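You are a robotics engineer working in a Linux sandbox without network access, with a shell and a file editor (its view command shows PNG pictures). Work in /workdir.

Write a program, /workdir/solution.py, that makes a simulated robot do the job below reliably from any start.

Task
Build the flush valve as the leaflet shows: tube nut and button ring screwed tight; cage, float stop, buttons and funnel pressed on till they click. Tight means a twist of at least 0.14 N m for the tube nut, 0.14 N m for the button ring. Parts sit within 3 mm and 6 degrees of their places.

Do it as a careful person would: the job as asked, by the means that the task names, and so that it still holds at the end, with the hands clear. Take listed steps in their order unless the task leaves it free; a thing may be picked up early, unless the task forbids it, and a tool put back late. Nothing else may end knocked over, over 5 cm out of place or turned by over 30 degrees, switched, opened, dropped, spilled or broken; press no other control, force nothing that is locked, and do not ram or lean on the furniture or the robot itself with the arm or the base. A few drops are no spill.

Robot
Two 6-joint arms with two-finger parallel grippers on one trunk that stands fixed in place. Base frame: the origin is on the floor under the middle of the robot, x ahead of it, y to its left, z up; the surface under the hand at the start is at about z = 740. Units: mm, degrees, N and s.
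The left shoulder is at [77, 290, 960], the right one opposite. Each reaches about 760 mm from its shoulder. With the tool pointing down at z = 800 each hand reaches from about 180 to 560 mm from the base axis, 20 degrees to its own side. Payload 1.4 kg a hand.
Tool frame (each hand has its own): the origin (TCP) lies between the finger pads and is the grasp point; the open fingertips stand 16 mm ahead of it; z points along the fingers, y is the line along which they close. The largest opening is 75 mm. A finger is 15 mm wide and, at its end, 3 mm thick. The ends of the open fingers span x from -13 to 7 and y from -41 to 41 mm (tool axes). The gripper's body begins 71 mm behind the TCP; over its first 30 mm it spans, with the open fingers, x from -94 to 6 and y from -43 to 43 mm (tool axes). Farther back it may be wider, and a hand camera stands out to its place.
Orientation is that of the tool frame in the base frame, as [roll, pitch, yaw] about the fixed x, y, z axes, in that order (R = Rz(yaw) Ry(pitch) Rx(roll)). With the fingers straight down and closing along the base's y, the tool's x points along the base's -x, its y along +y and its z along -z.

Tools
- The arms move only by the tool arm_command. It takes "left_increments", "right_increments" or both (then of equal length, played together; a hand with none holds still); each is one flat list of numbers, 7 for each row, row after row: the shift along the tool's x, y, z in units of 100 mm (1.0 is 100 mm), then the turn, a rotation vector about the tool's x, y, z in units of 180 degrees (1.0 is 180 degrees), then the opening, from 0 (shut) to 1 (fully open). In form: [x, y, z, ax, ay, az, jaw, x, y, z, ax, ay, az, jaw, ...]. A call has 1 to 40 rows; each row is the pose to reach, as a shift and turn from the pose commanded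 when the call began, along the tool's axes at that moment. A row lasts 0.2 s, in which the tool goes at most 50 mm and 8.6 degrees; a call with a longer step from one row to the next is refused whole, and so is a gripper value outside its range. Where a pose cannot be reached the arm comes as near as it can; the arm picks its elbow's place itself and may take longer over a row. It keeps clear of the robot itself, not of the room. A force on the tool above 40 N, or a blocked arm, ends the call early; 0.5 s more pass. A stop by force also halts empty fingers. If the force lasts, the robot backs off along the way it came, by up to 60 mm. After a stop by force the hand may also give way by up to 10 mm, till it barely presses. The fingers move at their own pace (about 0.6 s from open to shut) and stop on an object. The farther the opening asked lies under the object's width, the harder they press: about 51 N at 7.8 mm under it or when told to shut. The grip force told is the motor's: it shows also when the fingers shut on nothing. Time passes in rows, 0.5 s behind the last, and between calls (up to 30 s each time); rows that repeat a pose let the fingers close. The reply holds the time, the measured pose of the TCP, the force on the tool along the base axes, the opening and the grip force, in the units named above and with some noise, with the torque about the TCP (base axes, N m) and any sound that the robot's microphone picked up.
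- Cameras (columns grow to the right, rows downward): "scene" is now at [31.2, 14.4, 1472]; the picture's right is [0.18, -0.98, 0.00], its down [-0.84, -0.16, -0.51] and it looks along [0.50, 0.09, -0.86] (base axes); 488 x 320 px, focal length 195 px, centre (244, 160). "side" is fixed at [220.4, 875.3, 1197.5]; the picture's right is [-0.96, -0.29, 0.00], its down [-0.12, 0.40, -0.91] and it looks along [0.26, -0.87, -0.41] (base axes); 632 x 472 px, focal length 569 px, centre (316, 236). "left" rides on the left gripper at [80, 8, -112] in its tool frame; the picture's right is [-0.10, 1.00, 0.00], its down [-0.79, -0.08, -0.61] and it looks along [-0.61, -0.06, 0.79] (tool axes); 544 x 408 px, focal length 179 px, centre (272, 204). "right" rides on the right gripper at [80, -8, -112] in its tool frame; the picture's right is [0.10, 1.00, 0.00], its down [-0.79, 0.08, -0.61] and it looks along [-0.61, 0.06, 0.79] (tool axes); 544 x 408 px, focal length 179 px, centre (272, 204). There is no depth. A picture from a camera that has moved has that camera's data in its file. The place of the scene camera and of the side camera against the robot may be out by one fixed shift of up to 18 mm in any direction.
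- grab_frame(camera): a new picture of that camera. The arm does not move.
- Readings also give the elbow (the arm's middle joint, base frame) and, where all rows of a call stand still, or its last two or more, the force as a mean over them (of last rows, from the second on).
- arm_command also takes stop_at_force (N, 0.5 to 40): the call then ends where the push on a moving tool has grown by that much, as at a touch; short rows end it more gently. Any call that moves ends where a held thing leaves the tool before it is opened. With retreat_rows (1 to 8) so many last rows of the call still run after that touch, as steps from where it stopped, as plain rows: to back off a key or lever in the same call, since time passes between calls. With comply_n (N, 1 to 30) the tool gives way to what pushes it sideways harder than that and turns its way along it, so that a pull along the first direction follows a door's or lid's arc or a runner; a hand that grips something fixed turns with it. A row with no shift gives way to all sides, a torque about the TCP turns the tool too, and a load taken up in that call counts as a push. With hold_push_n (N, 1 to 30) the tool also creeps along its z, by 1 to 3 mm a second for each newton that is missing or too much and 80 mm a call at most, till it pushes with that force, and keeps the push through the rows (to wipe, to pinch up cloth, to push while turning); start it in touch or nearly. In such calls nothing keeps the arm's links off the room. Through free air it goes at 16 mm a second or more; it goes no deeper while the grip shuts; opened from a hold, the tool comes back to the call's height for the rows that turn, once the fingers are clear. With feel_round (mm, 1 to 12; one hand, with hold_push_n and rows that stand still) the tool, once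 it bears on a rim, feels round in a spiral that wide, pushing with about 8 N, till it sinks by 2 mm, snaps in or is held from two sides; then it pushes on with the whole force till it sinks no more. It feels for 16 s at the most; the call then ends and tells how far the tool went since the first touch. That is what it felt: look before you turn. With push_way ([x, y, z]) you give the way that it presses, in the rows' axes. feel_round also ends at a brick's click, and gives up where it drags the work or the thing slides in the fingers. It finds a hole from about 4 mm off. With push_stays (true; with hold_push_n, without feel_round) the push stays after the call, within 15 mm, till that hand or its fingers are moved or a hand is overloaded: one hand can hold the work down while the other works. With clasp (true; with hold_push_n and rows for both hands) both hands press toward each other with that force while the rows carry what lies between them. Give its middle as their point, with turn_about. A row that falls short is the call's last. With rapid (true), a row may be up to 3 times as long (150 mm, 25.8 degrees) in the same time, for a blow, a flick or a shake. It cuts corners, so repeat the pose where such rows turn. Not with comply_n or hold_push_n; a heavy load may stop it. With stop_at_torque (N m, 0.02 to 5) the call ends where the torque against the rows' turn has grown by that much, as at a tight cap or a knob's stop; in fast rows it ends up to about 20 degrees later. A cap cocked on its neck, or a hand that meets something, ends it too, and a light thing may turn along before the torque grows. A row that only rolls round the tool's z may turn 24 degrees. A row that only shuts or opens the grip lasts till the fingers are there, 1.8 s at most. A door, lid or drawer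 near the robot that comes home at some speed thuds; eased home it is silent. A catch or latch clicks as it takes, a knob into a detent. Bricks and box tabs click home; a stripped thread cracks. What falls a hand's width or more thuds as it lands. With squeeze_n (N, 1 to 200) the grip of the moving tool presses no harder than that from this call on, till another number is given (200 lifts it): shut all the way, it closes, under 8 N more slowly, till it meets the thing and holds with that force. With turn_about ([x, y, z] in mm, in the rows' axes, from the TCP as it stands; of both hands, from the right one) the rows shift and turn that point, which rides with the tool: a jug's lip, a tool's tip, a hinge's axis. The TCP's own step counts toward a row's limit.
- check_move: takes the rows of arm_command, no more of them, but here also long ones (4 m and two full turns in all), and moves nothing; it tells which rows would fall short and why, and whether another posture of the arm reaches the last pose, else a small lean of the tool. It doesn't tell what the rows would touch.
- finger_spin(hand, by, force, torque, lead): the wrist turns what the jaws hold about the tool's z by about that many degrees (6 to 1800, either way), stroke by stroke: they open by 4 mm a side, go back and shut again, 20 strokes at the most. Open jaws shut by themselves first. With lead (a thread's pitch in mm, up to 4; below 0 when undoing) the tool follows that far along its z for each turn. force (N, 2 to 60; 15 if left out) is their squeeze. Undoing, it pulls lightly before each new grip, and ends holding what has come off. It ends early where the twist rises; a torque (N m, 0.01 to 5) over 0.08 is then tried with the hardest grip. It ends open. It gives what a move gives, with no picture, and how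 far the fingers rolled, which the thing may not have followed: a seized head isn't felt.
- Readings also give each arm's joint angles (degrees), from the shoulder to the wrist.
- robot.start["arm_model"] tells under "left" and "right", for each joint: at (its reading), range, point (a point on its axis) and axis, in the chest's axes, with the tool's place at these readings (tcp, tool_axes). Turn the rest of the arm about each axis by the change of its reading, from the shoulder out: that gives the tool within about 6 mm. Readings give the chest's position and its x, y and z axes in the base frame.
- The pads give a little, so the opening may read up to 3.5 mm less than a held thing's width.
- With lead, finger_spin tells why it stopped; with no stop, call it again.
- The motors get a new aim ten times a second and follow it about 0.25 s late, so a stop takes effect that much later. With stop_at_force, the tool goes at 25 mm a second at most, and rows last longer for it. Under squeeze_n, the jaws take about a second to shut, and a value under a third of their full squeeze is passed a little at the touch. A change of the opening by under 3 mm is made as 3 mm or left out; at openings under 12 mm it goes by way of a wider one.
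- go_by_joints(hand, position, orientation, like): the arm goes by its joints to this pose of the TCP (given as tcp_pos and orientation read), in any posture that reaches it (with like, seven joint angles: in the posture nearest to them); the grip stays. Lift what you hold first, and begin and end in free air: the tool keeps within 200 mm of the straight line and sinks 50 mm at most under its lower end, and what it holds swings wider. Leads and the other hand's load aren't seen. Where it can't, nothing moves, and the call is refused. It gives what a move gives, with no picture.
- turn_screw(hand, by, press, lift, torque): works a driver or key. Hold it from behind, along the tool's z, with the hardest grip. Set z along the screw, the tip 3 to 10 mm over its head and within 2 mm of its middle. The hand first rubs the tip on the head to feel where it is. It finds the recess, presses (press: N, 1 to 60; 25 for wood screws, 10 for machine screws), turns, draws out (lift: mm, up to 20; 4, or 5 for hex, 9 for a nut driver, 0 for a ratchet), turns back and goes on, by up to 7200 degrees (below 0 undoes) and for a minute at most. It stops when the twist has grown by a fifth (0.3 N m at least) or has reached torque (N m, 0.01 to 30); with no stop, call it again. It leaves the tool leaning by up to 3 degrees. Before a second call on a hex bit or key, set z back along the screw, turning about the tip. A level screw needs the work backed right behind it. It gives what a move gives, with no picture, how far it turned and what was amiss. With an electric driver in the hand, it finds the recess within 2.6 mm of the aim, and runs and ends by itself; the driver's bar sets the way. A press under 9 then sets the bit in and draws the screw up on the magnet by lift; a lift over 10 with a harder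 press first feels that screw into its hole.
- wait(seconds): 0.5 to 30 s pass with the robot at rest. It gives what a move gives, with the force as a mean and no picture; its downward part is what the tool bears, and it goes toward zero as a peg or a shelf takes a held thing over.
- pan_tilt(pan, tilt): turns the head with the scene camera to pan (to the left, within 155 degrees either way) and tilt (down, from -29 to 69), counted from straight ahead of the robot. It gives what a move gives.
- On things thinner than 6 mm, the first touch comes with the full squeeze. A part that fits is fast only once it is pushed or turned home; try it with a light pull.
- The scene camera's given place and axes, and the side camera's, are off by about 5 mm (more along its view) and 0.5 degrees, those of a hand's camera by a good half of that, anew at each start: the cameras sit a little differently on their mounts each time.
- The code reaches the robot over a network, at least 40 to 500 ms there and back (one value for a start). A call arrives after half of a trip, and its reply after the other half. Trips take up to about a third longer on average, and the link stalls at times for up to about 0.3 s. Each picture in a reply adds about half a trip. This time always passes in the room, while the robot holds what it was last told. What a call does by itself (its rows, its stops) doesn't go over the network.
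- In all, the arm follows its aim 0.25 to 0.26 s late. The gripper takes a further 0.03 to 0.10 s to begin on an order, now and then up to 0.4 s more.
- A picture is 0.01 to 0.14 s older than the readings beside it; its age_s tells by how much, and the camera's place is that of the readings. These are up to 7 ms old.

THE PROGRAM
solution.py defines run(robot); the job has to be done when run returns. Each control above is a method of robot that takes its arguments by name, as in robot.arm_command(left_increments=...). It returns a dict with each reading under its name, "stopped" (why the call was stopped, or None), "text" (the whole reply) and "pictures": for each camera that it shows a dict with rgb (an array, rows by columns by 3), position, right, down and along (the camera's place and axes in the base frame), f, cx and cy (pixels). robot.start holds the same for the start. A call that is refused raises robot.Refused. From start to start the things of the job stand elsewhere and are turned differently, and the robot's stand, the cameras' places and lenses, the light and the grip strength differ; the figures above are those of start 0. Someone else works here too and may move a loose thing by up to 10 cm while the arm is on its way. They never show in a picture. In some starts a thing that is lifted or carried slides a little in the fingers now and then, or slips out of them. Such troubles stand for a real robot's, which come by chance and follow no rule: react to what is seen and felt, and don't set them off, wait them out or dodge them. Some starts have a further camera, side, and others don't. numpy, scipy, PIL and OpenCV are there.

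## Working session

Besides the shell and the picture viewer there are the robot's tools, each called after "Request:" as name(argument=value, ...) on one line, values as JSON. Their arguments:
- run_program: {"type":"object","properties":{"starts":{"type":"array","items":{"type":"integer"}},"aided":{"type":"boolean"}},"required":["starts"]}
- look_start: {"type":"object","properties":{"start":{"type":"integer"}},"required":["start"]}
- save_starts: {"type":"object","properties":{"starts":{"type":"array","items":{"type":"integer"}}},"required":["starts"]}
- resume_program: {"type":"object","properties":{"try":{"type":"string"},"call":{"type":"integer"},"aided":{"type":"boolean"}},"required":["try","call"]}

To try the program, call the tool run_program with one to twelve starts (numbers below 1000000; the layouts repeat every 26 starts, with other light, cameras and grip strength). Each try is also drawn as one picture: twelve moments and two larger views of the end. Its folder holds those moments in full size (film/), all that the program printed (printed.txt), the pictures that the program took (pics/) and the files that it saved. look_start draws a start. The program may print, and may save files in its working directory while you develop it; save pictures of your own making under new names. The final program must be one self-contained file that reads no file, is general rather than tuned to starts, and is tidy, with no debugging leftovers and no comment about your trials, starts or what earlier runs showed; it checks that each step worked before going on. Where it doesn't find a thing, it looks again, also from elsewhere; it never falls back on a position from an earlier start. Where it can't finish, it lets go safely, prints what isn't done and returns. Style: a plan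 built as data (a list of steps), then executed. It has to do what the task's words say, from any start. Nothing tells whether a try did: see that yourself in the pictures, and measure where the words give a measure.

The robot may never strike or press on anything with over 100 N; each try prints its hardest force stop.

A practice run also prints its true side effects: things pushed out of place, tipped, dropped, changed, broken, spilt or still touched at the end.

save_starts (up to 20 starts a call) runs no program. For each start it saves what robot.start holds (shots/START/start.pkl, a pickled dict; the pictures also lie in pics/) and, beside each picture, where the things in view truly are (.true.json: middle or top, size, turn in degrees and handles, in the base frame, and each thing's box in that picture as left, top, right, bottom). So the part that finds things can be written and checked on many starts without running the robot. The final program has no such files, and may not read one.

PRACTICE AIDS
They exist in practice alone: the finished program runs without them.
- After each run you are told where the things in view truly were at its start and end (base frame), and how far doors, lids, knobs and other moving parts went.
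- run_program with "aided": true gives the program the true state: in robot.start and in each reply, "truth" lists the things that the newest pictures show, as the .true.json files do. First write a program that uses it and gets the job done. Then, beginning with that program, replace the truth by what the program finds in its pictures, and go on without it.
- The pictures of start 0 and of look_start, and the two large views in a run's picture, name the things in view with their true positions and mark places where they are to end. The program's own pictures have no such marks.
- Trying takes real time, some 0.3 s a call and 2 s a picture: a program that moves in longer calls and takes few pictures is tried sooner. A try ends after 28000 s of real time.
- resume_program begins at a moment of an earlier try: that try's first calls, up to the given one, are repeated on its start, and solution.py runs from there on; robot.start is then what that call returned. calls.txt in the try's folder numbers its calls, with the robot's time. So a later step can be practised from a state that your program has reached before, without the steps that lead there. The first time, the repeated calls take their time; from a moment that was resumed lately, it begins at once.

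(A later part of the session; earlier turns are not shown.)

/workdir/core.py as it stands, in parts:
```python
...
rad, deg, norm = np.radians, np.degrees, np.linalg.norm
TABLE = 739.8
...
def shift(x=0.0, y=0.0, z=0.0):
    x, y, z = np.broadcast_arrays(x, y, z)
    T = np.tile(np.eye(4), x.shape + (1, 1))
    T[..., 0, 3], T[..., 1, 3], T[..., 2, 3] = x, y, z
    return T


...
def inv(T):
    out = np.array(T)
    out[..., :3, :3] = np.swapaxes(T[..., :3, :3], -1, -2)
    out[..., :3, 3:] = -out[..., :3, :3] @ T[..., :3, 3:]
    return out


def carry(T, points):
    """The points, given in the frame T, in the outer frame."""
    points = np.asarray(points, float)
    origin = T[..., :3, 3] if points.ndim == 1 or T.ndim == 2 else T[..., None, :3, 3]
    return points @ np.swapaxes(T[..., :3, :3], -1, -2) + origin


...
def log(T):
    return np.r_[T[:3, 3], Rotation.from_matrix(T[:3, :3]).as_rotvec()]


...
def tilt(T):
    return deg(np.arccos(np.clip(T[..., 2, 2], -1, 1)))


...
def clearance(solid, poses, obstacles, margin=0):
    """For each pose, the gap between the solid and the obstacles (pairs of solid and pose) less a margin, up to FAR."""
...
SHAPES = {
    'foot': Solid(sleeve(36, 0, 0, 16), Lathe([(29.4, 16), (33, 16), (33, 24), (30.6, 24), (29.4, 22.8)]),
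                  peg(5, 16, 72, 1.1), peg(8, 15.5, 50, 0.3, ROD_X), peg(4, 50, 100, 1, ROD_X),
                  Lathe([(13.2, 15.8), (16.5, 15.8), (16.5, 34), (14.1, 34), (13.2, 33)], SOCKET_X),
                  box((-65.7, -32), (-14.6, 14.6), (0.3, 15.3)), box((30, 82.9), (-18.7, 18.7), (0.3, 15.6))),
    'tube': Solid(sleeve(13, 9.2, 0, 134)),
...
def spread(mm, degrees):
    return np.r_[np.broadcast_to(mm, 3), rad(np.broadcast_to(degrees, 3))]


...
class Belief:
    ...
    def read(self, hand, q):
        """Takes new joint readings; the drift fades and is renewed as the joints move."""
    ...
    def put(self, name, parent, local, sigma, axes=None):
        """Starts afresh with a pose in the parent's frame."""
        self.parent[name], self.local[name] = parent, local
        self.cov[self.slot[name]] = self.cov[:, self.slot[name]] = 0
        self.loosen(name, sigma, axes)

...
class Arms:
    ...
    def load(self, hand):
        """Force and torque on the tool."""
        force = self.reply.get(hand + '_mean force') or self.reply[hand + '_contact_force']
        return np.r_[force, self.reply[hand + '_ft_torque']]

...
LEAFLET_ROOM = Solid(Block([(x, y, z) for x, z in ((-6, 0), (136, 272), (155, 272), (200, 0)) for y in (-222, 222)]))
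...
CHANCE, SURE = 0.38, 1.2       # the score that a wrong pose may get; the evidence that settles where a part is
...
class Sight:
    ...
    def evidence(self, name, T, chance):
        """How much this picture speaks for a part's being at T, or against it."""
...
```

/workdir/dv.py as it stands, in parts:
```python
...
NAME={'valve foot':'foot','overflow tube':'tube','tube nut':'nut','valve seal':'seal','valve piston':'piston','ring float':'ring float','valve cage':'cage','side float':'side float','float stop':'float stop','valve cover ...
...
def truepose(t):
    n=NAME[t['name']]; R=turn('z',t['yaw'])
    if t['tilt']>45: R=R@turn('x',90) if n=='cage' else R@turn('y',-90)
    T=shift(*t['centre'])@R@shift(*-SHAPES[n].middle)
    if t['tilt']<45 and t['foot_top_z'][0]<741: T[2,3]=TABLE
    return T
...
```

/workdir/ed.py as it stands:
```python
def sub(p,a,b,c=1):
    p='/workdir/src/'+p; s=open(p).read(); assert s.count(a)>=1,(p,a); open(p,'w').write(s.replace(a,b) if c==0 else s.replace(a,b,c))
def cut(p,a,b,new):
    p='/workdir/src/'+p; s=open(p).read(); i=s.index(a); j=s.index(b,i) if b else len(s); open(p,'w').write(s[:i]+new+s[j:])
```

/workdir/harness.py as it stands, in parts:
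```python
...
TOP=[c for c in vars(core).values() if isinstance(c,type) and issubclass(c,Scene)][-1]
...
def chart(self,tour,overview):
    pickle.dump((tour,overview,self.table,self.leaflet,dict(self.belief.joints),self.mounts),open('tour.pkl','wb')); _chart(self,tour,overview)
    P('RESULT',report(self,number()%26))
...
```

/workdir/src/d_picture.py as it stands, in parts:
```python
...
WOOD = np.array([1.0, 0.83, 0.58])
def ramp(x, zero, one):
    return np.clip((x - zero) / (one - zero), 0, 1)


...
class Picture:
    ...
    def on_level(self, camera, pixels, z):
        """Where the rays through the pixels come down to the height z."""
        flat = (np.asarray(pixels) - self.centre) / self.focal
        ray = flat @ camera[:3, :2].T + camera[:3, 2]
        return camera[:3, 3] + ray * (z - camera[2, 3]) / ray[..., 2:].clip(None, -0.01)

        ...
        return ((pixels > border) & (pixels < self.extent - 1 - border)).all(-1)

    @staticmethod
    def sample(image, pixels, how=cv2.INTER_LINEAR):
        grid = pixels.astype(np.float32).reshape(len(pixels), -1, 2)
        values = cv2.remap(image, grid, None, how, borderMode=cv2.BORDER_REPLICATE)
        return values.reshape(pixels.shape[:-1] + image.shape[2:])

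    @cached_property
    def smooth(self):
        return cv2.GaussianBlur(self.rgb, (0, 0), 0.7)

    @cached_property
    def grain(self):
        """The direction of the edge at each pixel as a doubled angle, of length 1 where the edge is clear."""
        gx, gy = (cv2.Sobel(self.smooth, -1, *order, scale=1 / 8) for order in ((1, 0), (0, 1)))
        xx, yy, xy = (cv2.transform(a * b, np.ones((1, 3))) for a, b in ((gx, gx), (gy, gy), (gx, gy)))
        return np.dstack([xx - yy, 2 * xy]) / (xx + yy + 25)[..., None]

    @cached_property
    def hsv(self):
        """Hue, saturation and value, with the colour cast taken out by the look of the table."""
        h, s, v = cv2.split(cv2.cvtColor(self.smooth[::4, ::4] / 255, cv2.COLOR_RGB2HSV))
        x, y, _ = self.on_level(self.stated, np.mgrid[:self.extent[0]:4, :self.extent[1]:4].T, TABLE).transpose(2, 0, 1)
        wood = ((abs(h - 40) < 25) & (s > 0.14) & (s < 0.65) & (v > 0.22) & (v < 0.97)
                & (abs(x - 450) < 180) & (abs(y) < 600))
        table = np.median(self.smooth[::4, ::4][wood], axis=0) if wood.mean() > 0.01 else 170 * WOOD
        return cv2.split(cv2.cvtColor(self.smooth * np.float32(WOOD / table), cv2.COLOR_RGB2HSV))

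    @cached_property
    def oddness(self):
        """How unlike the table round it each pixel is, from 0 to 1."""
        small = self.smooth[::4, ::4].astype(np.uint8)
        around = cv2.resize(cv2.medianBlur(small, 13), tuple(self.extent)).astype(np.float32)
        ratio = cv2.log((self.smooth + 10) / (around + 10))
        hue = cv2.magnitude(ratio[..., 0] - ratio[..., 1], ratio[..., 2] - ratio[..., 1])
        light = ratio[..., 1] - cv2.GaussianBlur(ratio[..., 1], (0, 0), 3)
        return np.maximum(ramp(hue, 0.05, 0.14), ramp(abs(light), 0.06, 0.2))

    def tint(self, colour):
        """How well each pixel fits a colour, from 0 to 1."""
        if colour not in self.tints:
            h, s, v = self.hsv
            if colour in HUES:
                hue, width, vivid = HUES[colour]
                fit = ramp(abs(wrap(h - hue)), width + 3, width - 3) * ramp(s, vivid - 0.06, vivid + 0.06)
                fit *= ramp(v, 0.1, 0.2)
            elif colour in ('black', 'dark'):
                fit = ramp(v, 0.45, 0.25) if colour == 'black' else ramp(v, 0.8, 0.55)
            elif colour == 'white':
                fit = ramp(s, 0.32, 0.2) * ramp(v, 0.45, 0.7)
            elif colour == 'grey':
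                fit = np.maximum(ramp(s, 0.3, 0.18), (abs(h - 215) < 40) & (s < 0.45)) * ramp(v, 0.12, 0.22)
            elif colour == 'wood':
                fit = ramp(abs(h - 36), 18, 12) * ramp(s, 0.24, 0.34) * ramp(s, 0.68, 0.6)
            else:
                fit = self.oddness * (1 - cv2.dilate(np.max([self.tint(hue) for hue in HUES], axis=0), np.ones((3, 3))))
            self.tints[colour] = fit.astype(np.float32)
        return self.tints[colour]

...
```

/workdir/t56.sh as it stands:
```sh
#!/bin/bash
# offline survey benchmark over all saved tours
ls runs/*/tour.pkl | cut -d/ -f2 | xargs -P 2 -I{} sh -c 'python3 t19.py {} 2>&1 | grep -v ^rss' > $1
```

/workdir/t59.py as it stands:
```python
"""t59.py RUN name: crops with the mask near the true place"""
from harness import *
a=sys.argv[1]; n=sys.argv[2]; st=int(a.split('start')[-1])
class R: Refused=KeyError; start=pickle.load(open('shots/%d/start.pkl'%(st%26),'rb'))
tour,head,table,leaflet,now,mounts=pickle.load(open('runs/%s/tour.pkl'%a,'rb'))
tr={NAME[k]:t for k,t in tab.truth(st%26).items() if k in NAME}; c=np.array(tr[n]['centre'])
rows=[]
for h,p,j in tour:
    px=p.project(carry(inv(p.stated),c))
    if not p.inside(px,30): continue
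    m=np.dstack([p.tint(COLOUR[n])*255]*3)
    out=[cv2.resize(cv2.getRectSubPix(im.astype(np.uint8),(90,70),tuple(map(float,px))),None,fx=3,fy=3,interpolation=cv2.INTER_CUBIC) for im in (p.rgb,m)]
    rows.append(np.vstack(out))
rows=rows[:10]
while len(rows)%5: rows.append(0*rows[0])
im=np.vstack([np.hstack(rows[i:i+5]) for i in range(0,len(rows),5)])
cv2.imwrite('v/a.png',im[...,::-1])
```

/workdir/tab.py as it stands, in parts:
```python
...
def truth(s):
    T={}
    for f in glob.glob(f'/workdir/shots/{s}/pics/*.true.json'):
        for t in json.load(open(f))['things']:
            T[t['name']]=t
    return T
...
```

```bash
cd /workdir && cat src/j_build.py
```

```text
# ---------------------------------------------------------------- building

@dataclass(frozen=True)
class Fit:
    """A part, the part on which it sits, and its seat (x, z) there.

    stops are the heights over the seat at which it meets something, each with the play that it has there.
    """
    part: str
    base: str
    seat: tuple
    stops: tuple
    finish: str = 'rest'

    @property
    def clear(self):
        """The height over the seat at which the part is free of everything."""
        return self.stops[0][0] + 10 * (self.part == 'nut')

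    @property
    def needs(self):
        """How far the hand has to rise over the seat, and how hard it has to push there."""
        return dict(rise=self.clear + 15, push=PUSHES[-1] * (self.finish == 'click'))


SHOVED = 'foot', spread([4, 4, 0.1], [0.3, 0.3, 5])
PUSHES = 8, 15, 20, 24, 28, 31, 34
SPIRAL = np.array([0.6 * np.sqrt(k) * turn('z', 137.5 * k)[:2, 0] for k in (0, *range(14))])
SCREW_STEP, PITCH, FIRM_PUSH = 3, 2.0, 28
STIFF, TIGHT = 0.1, 0.2       # N m; the second leaves the 0.14 asked for after the arm's own friction


def tight(twists):
    """Whether the twists of successive small steps show a tight thread: a hard stop, or a long run over the mark."""
    return sum(twists[-1:]) > 2 * TIGHT or sum(twists[-4:]) / 4 > TIGHT * (1.4 if len(twists) < 14 else 1)


class Builder(Handler):
    """Puts parts together."""

    def __init__(self, robot):
        super().__init__(robot)
        self.fast = set()       # the parts that have clicked or are tight
        self.mishaps = Trouble, robot.Refused, LookupError, ValueError      # the last two: a search that comes up empty

    def seat(self, fit, height=0.0):
        T = self.belief[fit.base] @ shift(fit.seat[0], 0, fit.seat[1] + height)
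        if fit.part == 'cover':
            T = T @ turn('z', bearing(carry(inv(T) @ self.belief['tube'], [0, 0, 130])))
        return T

    def aim(self, fit, height):
        """Where to take the held part; once it is on the tube, which has play in its socket, it stands that upright."""
        T = self.seat(fit, height)
        if fit.base == 'tube' and self.height(fit) < fit.stops[0][0] - 3:
            return shift(*self.belief['tube'][:3, 3]) @ shift(z=fit.seat[1] + height) @ turn('z', bearing(T[:2, 0]))
        return T

    def offset(self, fit):
        """The part's pose seen from its seat."""
        return inv(self.seat(fit)) @ self.belief[fit.part]

    def height(self, fit):
        return self.offset(fit)[2, 3]

    def stray(self, fit, aside=(0, 0)):
        """How far the part's mouth, or the cover's eye, is from where it has to pass, or from that far aside of it."""
        points = np.array([[0, 0, 0]] + [[SOCKET_X, 0, 8]] * (fit.part == 'cover'))
        return norm((carry(self.offset(fit), points) - points)[:, :2] - aside, axis=1).max()

    def goal(self, fit):
        """The merits of the grasps for putting the part on; one that has to click is held nearly from above."""
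        unfit = [[-np.inf if not g.mounts else -(g.lean / 20) ** 4 * (fit.finish == 'click')]
                 for g in grasps(fit.part)[0]]
        return {hand: merit + unfit for hand, merit in self.merits(fit.part, self.seat(fit), 4, **fit.needs).items()}

    def watch(self, hand, fit, spin):
        """Puts the other hand's camera where it sees the joint from the side, across this hand's own view.

        Returns the hands that watch.
        """
        viewer, belief = OTHER[hand], self.belief
        point = self.seat(fit, fit.stops[-1][0] + 4)[:3, 3]
        poses = self.tool_for(fit.part, self.seat(fit, np.array([fit.stops[-1][0] + 4, -2, fit.needs['rise']])) @ spin)
        q = list(belief.reach(hand, poses))
        q += [self.arms.pushing(hand, q[1], [0, 0, 12], fit.needs['push'])] * (fit.finish == 'click')
        arm = [solid for joints in q for solid in self.arm_solids(hand, joints)]
        own = unit((carry(poses[0], belief.local[hand + ' camera'][:3, 3]) - point)[:2])
        below = ['foot'] + [name for name in self.parts() if norm(belief[name][:2, 3] - point[:2]) < 15]

        def merit(towards):
            across = abs(unit(towards[:, :2]) @ [own[1], -own[0]])
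            return 1.5 * across.clip(0, 0.8) - 1.5 * (abs(towards[:, 2] - 0.3) - 0.12).clip(0)

        if self.go_and_see(viewer, point, merit, distances=(130, 170, 220, 290), but=below, arm=arm):
            return [viewer]
        self.park(viewer)
        return []

    def jostle(self, fit, grasp):
        """Allows for what a touch between the parts may have done."""
        self.belief.loosen('foot', spread([0.7, 0.7, 0.02], [0.05, 0.05, 0.7]))
        self.belief.loosen(fit.part, spread([0.3, 0.05, 0.3], [0.3, 1, 0.2]), grasp.pads)
        self.sway(fit, 1.2)

    def sway(self, fit, degrees):
        """Allows for the tube's leaning in its socket, and for the cover, whose eye goes round it, turning along."""
        if {'tube', 'cover'} & {fit.part, fit.base} and self.belief.parent.get('tube') == 'foot':
            self.belief.loosen('tube', spread(0.03, [degrees, degrees, 0]))
            if self.belief.parent.get('cover') == 'cage':
                self.belief.loosen('cover', spread(0.03, [0, 0, 1.7 * degrees]))

    def hover(self, hand, fit):
        """Brings the held part over its seat, wherever the valve stands by now; returns its turn and who watches."""
        for _ in range(3):
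            seat = self.seat(fit)
            spin = self.spin_for(hand, seat, **fit.needs)
            self.carry_to(hand, self.seat(fit, fit.needs['rise']) @ spin)
            viewers = self.watch(hand, fit, spin)
            self.check_held(hand)
            if not any(self.sees(viewer, 'foot') for viewer in (*viewers, hand)):
                self.relocate()
            elif norm((self.seat(fit) - seat)[:3, 3]) < 12:
                return spin, viewers
        raise Trouble('the %s does not get over its seat' % fit.part)

    def bring_on(self, hand, fit):
        """Lowers the held part past each of its stops.

        Where it bears on one, it tries again in a spiral round there, allowing for how the hand drifts as it sinks;
        a part that is going to be pressed anyway is first nudged towards the middle.
        """
        arms = self.arms
        spin, viewers = self.hover(hand, fit)

        def move_to(height, aside, **options):
            if not arms.line(hand, self.tool_for(fit.part, self.aim(fit, height) @ shift(*aside) @ spin), **options):
                if not viewers:
                    raise Trouble('the %s hand falls short of the seat' % hand)
                self.park(viewers.pop())
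            if arms.loaded[hand]:
                self.jostle(fit, self.held[hand][1])
            self.check_held(hand, viewers, [SHOVED])

        def sinks_to(height, aside, lag):
            move_to(height, aside, mm=2.5, hold=2, touch=True)
            return self.height(fit) < height + lag

        arms.heard = ''
        for height, play in fit.stops:
            if not all(sinks_to(level, (0, 0), 5) for level in np.arange(height + 17, self.height(fit) - 8, 13)[::-1]):
                raise Trouble('the %s sticks on its way down' % fit.part)
            lag, drift = 9.5 if fit.finish == 'screw' and height == fit.stops[-1][0] else 4.5, np.zeros(2)
            for aside in play * SPIRAL:
                for _ in range(3):
                    move_to(height + 3.5, aside - drift, mm=8)
                    if self.stray(fit, aside - drift) < 0.6 * play:
                        break
                if sinks_to(height - 7.5, aside - drift, lag):
                    if height < 20 or sinks_to(height - 15, (0, 0), lag):
                        break
                    continue
                miss = self.offset(fit)[:2, 3]
                drift = (drift + 0.6 * (miss - aside)).clip(-2, 2)
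                if fit.finish == 'click' and norm(miss) < play and sinks_to(height - 12, -miss, lag + 4.5):
                    break
            else:
                raise Trouble('the %s does not go on' % fit.part)
        return viewers

    def lower(self, hand, fit):
        """Slides the held part down to its seat in stages, as long as it follows."""
        spin = turn('z', bearing(self.offset(fit)[:2, 0]))
        for height in np.arange(-2, max(self.height(fit) - 2, 0), 13)[::-1]:
            self.arms.line(hand, self.tool_for(fit.part, self.aim(fit, height) @ spin), mm=5, touch=True)
            if self.height(fit) > height + 7:
                break
        if fit.base == 'tube':
            self.sway(fit, 3)
            self.belief.pin('tube', lambda T: T[:2, 2], [0.01, 0.01])
        self.jostle(fit, self.held[hand][1])

    def press(self, hand, fit, viewers):
        """Presses the held part home, harder and harder till it clicks."""
        arms = self.arms
        q, point, force = arms.commanded(hand), self.belief.local[fit.part][:3, 3], 0
        arms.grip(hand, 0, HARDEST_GRIP)
        for push in PUSHES:
            if 'snap' in arms.heard or not arms.bear(hand, q, point, np.linspace(force, push, 3)[1:], may_stop=True):
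                break
            force = push
        if force:
            arms.bear(hand, arms.joints(hand), point, np.linspace(force, 0, 5)[1:] * arms.loaded[hand], hold=1)
        self.jostle(fit, self.held[hand][1])
        if 'snap' not in arms.heard:
            self.check_held(hand, viewers, [SHOVED])
            raise Trouble('the %s has not clicked' % fit.part)
        self.fast.add(fit.part)
        print('The %s has clicked.' % fit.part)

    def look_on_base(self, fit, viewers, heights):
        """Looks at which of these heights over its seat a part is; tells whether the pictures allow any of them."""
        belief, pictures = self.belief, [(self.shoot(viewer), viewer) for viewer in viewers]
        before, spin, outcomes = belief.copy(), turn('z', bearing(belief.local[fit.part][:2, 0])), []
        for height in heights:
            belief.become(before.copy())
            belief.put(fit.part, fit.base, shift(fit.seat[0], 0, fit.seat[1] + height) @ spin, spread([0.4, 0.4, 1], 1))
            ratings = [self.study(*picture, SHOVED, (fit.part, spread([0.5, 0.5, 5], 3))) for picture in pictures]
            shares = [rating[fit.part][1] for rating in ratings if fit.part in rating]
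            outcomes.append((max(shares, default=0) + 0.1 * (height == heights[0]), belief.copy()))
        share, best = max(outcomes, key=lambda outcome: outcome[0])
        belief.become(best)
        return share > FAIR + 0.09

    def check_on_base(self, fit, viewers, heights):
        """Makes sure, from other sides if need be, that a part is on its base."""
        for count in range(4):
            if count or not viewers:
                viewers = {self.overlook(self.seat(fit, 10)[:3, 3], 35, [fit.part, fit.base])} - {None}
            if self.look_on_base(fit, viewers, heights):
                return
        self.dropped(fit.part)
        raise Trouble('the %s is not on its base' % fit.part)

    def leave(self, hand, fit, viewers=()):
        """Lets go of a part that is on its base, and looks whether it stays there or slides down."""
        height = max(self.height(fit), 0)
        likely = 0 if fit.finish == 'rest' or fit.part in self.fast else min(height, fit.stops[-1][0])
        heights = [likely, height] if height > likely + 4 else [likely]
        self.belief.attach(fit.part, fit.base)
        self.let_go(hand, rise=25)
        if fit.part in self.fast:
            self.look_on_base(fit, (hand, *viewers), heights)
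        else:
            self.check_on_base(fit, (hand, *viewers), heights)

    def regrip(self, fit):
        """Takes a part that is on its base from above; returns the hand."""
        merits = self.merits(fit.part, self.level(fit.part), 4, strict=False, rise=25, push=fit.needs['push'])
        steep = np.array([[-(g.lean / 15) ** 2] for g in grasps(fit.part)[0]])
        hand = max(SIDE, key=lambda h: (merits[h] + steep).max())
        merit, k, heading = pairing(fit.part, merits[hand], steep)
        if not np.isfinite(merit):
            raise Trouble('the %s cannot be gripped in its place' % fit.part)
        grasp = grasps(fit.part)[0][k]
        self.park(OTHER[hand])
        self.seize(hand, fit.part, grasp, HEADINGS[heading], HARDEST_GRIP, spare=4)
        self.take(hand, fit.part, grasp)
        return hand

    def stroke(self, fit):
        """The hand, the grasp and the headings, clockwise, of the longest turn on the part where it is."""
        T, every, options = shift(*self.belief[fit.part][:3, 3]), grasps(fit.part)[0], []
        for hand, merit in self.merits(fit.part, T, rise=12, push=FIRM_PUSH * (fit.part != 'nut')).items():
            for k in np.flatnonzero((np.isfinite(merit).sum(1) > 1) & (not self.busy(hand))):
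                q = self.belief.reach(hand, T @ every[k].tool(HEADINGS))
                for first in range(len(HEADINGS)):
                    worth, i = 0, first
                    while merit[k, i] > -6 and abs(q[i] - q[min(i + 1, first)]).max() < 40 and first - i < 11:
                        worth, i = worth + 1 / (1 - 0.4 * min(merit[k, i], 0)), i - 1
                    if first - i > 2:
                        options.append((worth, hand, every[k],
                                        HEADINGS[first] - np.arange(0, 15 * (first - i - 1) + 1, SCREW_STEP)))
        if not options:
            raise Trouble('there is no room to turn the %s' % fit.part)
        return max(options, key=lambda option: option[0])[1:]

    def hold_foot(self, hand, poses):
        """Grips the foot by its rod, clear of the other hand at these poses."""
        arm = [solid for q in self.belief.reach(OTHER[hand], poses) for solid in self.arm_solids(OTHER[hand], q, 60)]
        holds = [Grasp(lean, 42, 16, 4, x=ROD_X) for lean in range(-60, 61, 5)]
        merit = self.ease_of(hand, self.belief['foot'] @ np.array([g.tool(HEADINGS) for g in holds]), self.standing(),
                             holds[0].opening(6), rise=70, arm=arm)
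        for k, heading in zip(*np.unravel_index(best_first(merit)[:1], merit.shape)):
            self.seize(hand, 'foot', holds[k], HEADINGS[heading], HARDEST_GRIP)

    def twist(self, hand, fit, headings):
        """Turns the gripped part through the headings till it stiffens, then on in small steps till it is tight.

        If no hand holds the foot, a push keeps it still.  Returns the headings that were passed.
        """
        arms, grasp = self.arms, self.held[hand][1]
        point, (push, firm) = grasp.pads[:3, 3], (6, 6) if self.busy(OTHER[hand]) else (18, FIRM_PUSH)
        path = self.belief.reach(hand, self.grasp_pose(fit.part, grasp, headings))
        q, last, twists = arms.lead(hand, path), len(path) - 1, []
        arms.bear(hand, q[0], point, np.linspace(0, push, 4)[1:], hold=0)
        if not arms.bear(hand, q[last % 2::2], point, push, stop_at_torque=STIFF, may_stop=True):
            last, push = norm(path - arms.joints(hand), axis=1).argmin(), firm
            q = path - path[last] + arms.joints(hand)
            arms.bear(hand, q[last], point, np.linspace(0, push, 5)[1:], hold=0)
            for last in range(len(q))[last + 1:last + 15]:
                arms.bear(hand, q[last], point, push, hold=1)
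                twists.append(arms.load(hand)[5])
                if tight(twists):
                    break
        elif arms.load(hand)[5] > TIGHT:
            twists = [arms.steady_load(hand, 4)[5]] * 4
        if tight(twists):
            self.fast.add(fit.part)
            print('The %s is tight at %.2f N m.' % (fit.part, max(twists)))
        arms.bear(hand, arms.joints(hand), point, np.linspace(push, 0, 5)[1:], hold=0)
        return headings[:last + 1]

    def screw(self, fit):
        """Turns the part stroke by stroke till it is tight; a light grip on the nut slips before its thread strips."""
        arms, belief, planned, turned = self.arms, self.belief, None, 0
        squeeze = 30 if fit.part == 'nut' else HARDEST_GRIP
        while turned < 1450 and fit.part not in self.fast:
            if planned is None or (abs(log(inv(planned) @ belief['foot'])) > spread(8, 10)).any():
                hand, grasp, headings = self.stroke(fit)
                poses = self.grasp_pose(fit.part, grasp, headings[::5])
                if fit.part == 'nut' and not self.busy(OTHER[hand]):
                    self.hold_foot(OTHER[hand], np.r_[poses, lifted(poses[:1], 60)])
                self.park(OTHER[hand])
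                self.seize(hand, fit.part, grasp, headings[0], squeeze)
                planned = belief['foot']
            else:
                arms.jaw[hand] = grasp.opening(6)
                arms.follow(hand, lifted(self.grasp_pose(fit.part, grasp, passed[::-1]), 12), mm=20)
                self.confirm(hand, fit.part)
                self.close_on(hand, fit.part, grasp, headings[0], squeeze)
            passed = self.twist(hand, fit, headings)
            self.let_go(hand, 12)
            turned += np.ptp(passed) + SCREW_STEP
            belief.local[fit.part] = (shift(z=-min(PITCH * np.ptp(passed) / 360, self.height(fit)))
                                      @ belief.local[fit.part])
            belief.loosen('foot', spread([2, 2, 0.02], [0.05, 0.05, 3]))
            belief.loosen(fit.part, spread([0.1, 0.1, 0.3], 0.3))
            self.sway(fit, 2.5 if fit.part in self.fast else 0.6)
            seen = self.sees(hand, fit.part)
        if self.busy(OTHER[hand]):
            self.let_go(OTHER[hand])
            seen = self.sees(OTHER[hand], 'foot')
        if not seen:
            self.lose('foot')
        if fit.part not in self.fast:
            raise Trouble('the %s is not tight' % fit.part)

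    def askew(self, fit):
        """Whether the part has been pressed on a tube that leans."""
        return fit.base == 'tube' and fit.finish == 'click' and tilt(self.belief['tube']) > 1.2

    def mount(self, fit):
        """Puts a part on and makes it fast, going on from where an earlier attempt has left it."""
        belief, hand, viewers = self.belief, None, []
        if belief.parent[fit.part] != fit.base:
            hand, _ = self.fetch(fit.part, lambda: [(None, self.goal(fit))])
            viewers = self.bring_on(hand, fit)
        elif fit.part not in self.fast or self.askew(fit):
            self.check_on_base(fit, (), [self.height(fit)])
            hand = self.regrip(fit) if fit.finish != 'screw' else None
        if hand:
            if fit.finish == 'rest' or fit.finish == 'click' and fit.base == 'tube':
                self.lower(hand, fit)
            if fit.finish == 'click' and fit.part not in self.fast:
                self.press(hand, fit, viewers)
            self.leave(hand, fit, viewers)
        if fit.finish == 'screw' and fit.part not in self.fast:
            self.screw(fit)
        if fit.finish == 'rest' and self.height(fit) > 2.5:
            raise Trouble('the %s sits too high' % fit.part)
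        if self.askew(fit):
            raise Trouble('the tube leans')
        belief.pin(fit.part, lambda T: T[2, 3:] - fit.seat[1], [0.3])

    def prepare(self):
        """Stands the foot where both hands can work on it, with room round it."""
        if self.site is None:
            self.site = self.choose_site()
        for name in self.crowding(self.site):
            self.clear_away(name)
        if (abs(log(inv(self.site) @ self.belief['foot'])) > spread(15, 12)).any():
            self.move('foot', [self.site])

    def free_hands(self, fit=None):
        """Gets rid of what the hands hold: a part that is on its base stays there, another goes back on the table."""
        arms, belief = self.arms, self.belief
        for hand, (name, grasp) in list(self.held.items()):
            self.clamp(hand)
            gone = not self.holds(hand)
            lined_up = fit and fit.part == name and self.stray(fit) < grasp.width / 2
            if belief.parent[name] != hand:
                self.let_go(hand)
                if gone:
                    self.lose(self.bottom(name))
            elif lined_up and (gone or self.height(fit) < fit.stops[0][0] - 3):
                self.leave(hand, fit)
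            elif gone:
                self.dropped(name)
                self.let_go(hand)
            else:
                arms.line(hand, shift(z=20) @ belief[hand], mm=10)
                self.put_aside(hand)

    def attempt(self, action, *fit):
        """Tries a step till it works, and tells if it did; each time it empties the hands and looks for lost parts."""
        for count in range(10):
            self.whim = min(count / 3, 1)
            try:
                if self.table is not None:
                    self.furnish()
                self.free_hands(*fit)
                if count > 1:
                    for hand in SIDE:
                        self.park(hand)
                if count == 5:
                    self.survey()
                if self.table is not None:
                    self.search(*(f.part for f in fit))
                action(*fit)
                return True
            except self.mishaps as trouble:
                print('Trouble:', trouble)
        return False

    def withdraw(self, fit=None):
        """Empties the hands and takes them clear of the work."""
        for hand in SIDE:
            for action in (lambda: self.free_hands(fit), lambda: self.park(hand)):
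                with suppress(*self.mishaps):
                    action()


PLAN = [
    Fit('tube', 'foot', (SOCKET_X, 16), ((18, 1.1),)),
    Fit('nut', 'tube', (0, 8), ((116, 1.2), (7, 1)), 'screw'),
    Fit('seal', 'foot', (0, 16), ((56, 1.4),)),
    Fit('piston', 'foot', (0, 30), ((42, 1.4),)),
    Fit('ring float', 'piston', (0, 4), ((64, 2),)),
    Fit('cage', 'foot', (0, 16), ((82, 4), (8, 1.5)), 'click'),
    Fit('side float', 'foot', (ROD_X, 50), ((50, 1.4),)),
    Fit('float stop', 'foot', (ROD_X, 90), ((10, 1.6),), 'click'),
    Fit('cover', 'cage', (0, 92), ((34, 1.4), (8, 2))),
    Fit('button ring', 'cover', (0, 14), ((8, 0.8),), 'screw'),
    Fit('small button', 'cover', (GREEN_X, 22), ((9, 1.5),), 'click'),
    Fit('large button', 'cover', (BLUE_X, 22), ((9, 1.5),), 'click'),
    Fit('funnel', 'tube', (0, 124), ((10, 1),), 'click'),
]


def run(robot):
    builder, undone, fit = Builder(robot), list(PLAN), None
    if builder.attempt(builder.survey) and builder.attempt(builder.prepare):
        for fit in PLAN:
            if builder.attempt(builder.mount, fit):
                undone.remove(fit)
            elif builder.belief.parent.get(fit.part) != fit.base:
                break
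    builder.withdraw(fit)
    print('Not done: ' + ', '.join(fit.part for fit in undone) if undone else 'The valve is built.')
```

```bash
cd /workdir && cat > t60.py <<'EOF'
"""t60.py RUN name: proposals near the true place, before lead() filters them"""
from harness import *
a=sys.argv[1]; n=sys.argv[2]; st=int(a.split('start')[-1])
class R: Refused=KeyError; start=pickle.load(open('shots/%d/start.pkl'%(st%26),'rb'))
S=TOP(R); B=S.belief
tour,head,S.table,S.leaflet,now,S.mounts=pickle.load(open('runs/%s/tour.pkl'%a,'rb'))
for h,m in S.mounts.items(): B.put(h+' camera',h,m,spread([2,2,5],.3),m); B.read(h,now[h])
tr={NAME[k]:t for k,t in tab.truth(st%26).items() if k in NAME}; c=np.array(tr[n]['centre']); print(tr[n])
l0=S.lead
def lead(name,T):
    r=l0(name,T)
    if name==n and norm(carry(T,SHAPES[n].middle)-c)<40: print('  proposal',carry(T,SHAPES[n].middle).round(),round(tilt(T)),clearance(SHAPES[name], T[None], [(LEAFLET_ROOM, S.leaflet)]).round(), r and r.chance)
    return r
S.lead=lead
S.chart(tour,head)
TT=truepose(tr[n]); print(S.leaflet.round(2), carry(inv(S.leaflet),c).round())
for dx in ([0,0],[6,-5],[3,-3]):
  T=shift(*dx)@TT
  print(dx,[round(s.evidence(n,T,CHANCE),2) for s in S.album])
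for o in ('piston','cage'): print(o,(carry(B[o],SHAPES[o].middle)-tr[o]['centre']).round())
EOF
python3 t60.py 030_start69 'large button'
```

```text
{'name': 'large flush button', 'centre': [633.0, -6.0, 749.0], 'size': [21.0, 21.0, 19.0], 'yaw': -129.0, 'tilt': 0, 'foot_top_z': [740.0, 759.0]}
[[   1.     -0.08    0.    709.19]
 [   0.08    1.      0.   -208.48]
 [   0.      0.      1.    739.8 ]
 [   0.      0.      0.      1.  ]] [-60. 208.   9.]
[0, 0] [0.0, np.float64(0.12), np.float64(0.02), 0.0, np.float64(0.02), 0.0, 0.0, np.float64(0.24), np.float64(0.3), 0.0, np.float64(0.21), np.float64(0.16)]
[6, -5] [0.0, np.float64(0.2), np.float64(0.09), 0.0, np.float64(0.11), 0.0, 0.0, np.float64(0.25), np.float64(0.27), 0.0, np.float64(0.18), np.float64(0.16)]
[3, -3] [0.0, np.float64(0.17), np.float64(0.04), 0.0, np.float64(0.11), 0.0, 0.0, np.float64(0.22), np.float64(0.28), 0.0, np.float64(0.21), np.float64(0.14)]
piston [ 8. -4. -0.]
cage [ 7. -5.  1.]
```

```bash
cd /workdir && cp -r src src_bak14 && python3 - <<'EOF'
from ed import *
cut('d_picture.py','''    @cached_property
    def hsv(self):''','''    def tint(self, colour):''','''    @cached_property
    def wood(self):
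        """The colour of the table."""
        h, s, v = cv2.split(cv2.cvtColor(self.smooth[::4, ::4] / 255, cv2.COLOR_RGB2HSV))
        x, y, _ = self.on_level(self.stated, np.mgrid[:self.extent[0]:4, :self.extent[1]:4].T, TABLE).transpose(2, 0, 1)
        table = ((abs(h - 40) < 25) & (s > 0.14) & (s < 0.65) & (v > 0.22) & (v < 0.97)
                 & (abs(x - 450) < 180) & (abs(y) < 600))
        return np.median(self.smooth[::4, ::4][table], axis=0) if table.mean() > 0.01 else 170 * WOOD

    @cached_property
    def hsv(self):
        """Hue, saturation and value, with the colour cast taken out by the look of the table."""
        return cv2.split(cv2.cvtColor(self.smooth * np.float32(WOOD / self.wood), cv2.COLOR_RGB2HSV))

    @cached_property
    def oddness(self):
        """How unlike both the table and what is round it each pixel is, from 0 to 1."""
        around = cv2.resize(cv2.medianBlur(self.smooth[::4, ::4].astype(np.uint8), 13), tuple(self.extent))
        ratios = [cv2.log((self.smooth + 10) / (np.float32(ground) + 10)) for ground in (around, self.wood)]
        hue = np.minimum(*(cv2.magnitude(r[..., 0] - r[..., 1], r[..., 2] - r[..., 1]) for r in ratios))
        light = ratios[0][..., 1] - cv2.GaussianBlur(ratios[0][..., 1], (0, 0), 3)
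        return np.maximum(ramp(hue, 0.05, 0.14), ramp(abs(light), 0.06, 0.2))

''')
EOF
python3 -c "import dv"; python3 t59.py 030_start69 'large button'; python3 t60.py 030_start69 'large button'
```

```text
{'name': 'large flush button', 'centre': [633.0, -6.0, 749.0], 'size': [21.0, 21.0, 19.0], 'yaw': -129.0, 'tilt': 0, 'foot_top_z': [740.0, 759.0]}
  proposal [642. -10. 749.] 0 [30.] 0.38
  proposal [642.  -7. 750.] 90 [30.] 0.38
  proposal [642.  -7. 750.] 90 [30.] 0.38
  proposal [642.  -7. 750.] 90 [30.] 0.38
  proposal [641. -11. 749.] 0 [30.] 0.38
  proposal [641. -10. 749.] 0 [30.] 0.38
  proposal [641. -11. 749.] 0 [30.] 0.38
  proposal [640.  -9. 750.] 90 [30.] 0.38
  proposal [640.  -9. 750.] 90 [30.] 0.38
  proposal [640.  -9. 750.] 90 [30.] 0.38
  proposal [641. -10. 749.] 0 [30.] 0.38
  proposal [641.  -9. 749.] 0 [30.] 0.38
  proposal [641.  -9. 749.] 0 [30.] 0.38
  proposal [641. -10. 749.] 0 [30.] 0.38
  proposal [641.  -9. 749.] 0 [30.] 0.38
  proposal [641.  -9. 749.] 0 [30.] 0.38
  proposal [641. -10. 749.] 0 [30.] 0.38
  proposal [637. -14. 750.] 90 [30.] 0.38
  proposal [637. -14. 750.] 90 [30.] 0.38
  proposal [640. -11. 750.] 90 [30.] 0.38
[[   1.     -0.08    0.    709.09]
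 [   0.08    1.      0.   -208.54]
 [   0.      0.      1.    739.8 ]
 [   0.      0.      0.      1.  ]] [-60. 208.   9.]
[0, 0] [0.0, np.float64(0.07), np.float64(0.06), 0.0, np.float64(0.02), 0.0, 0.0, np.float64(0.33), np.float64(0.37), 0.0, np.float64(0.23), np.float64(0.19)]
[6, -5] [0.0, np.float64(0.11), np.float64(0.1), 0.0, np.float64(0.11), 0.0, 0.0, np.float64(0.35), np.float64(0.33), 0.0, np.float64(0.2), np.float64(0.19)]
[3, -3] [0.0, np.float64(0.09), np.float64(0.06), 0.0, np.float64(0.11), 0.0, 0.0, np.float64(0.31), np.float64(0.36), 0.0, np.float64(0.22), np.float64(0.17)]
piston [ 8. -4. -0.]
cage [ 7. -5.  1.]
```

View /workdir/v/a.png

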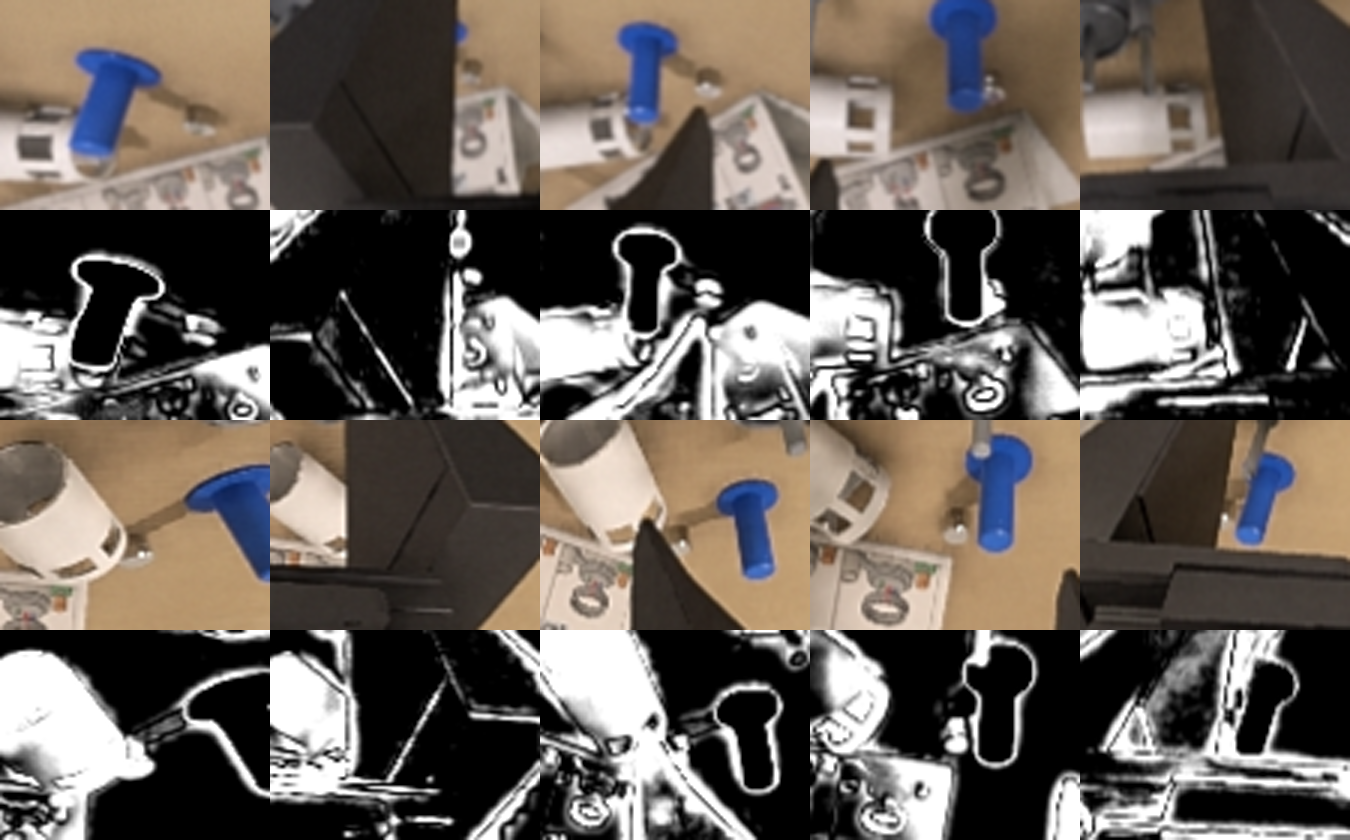

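```bash
cd /workdir; cp b_new.txt b_old.txt; ./t56.sh b_new.txt; cat b_new.txt | cut -c1-200
```

```text
Still running in the background as job /tmp/bash_jobs.1000/100613ed09fd (pid 17693).
```

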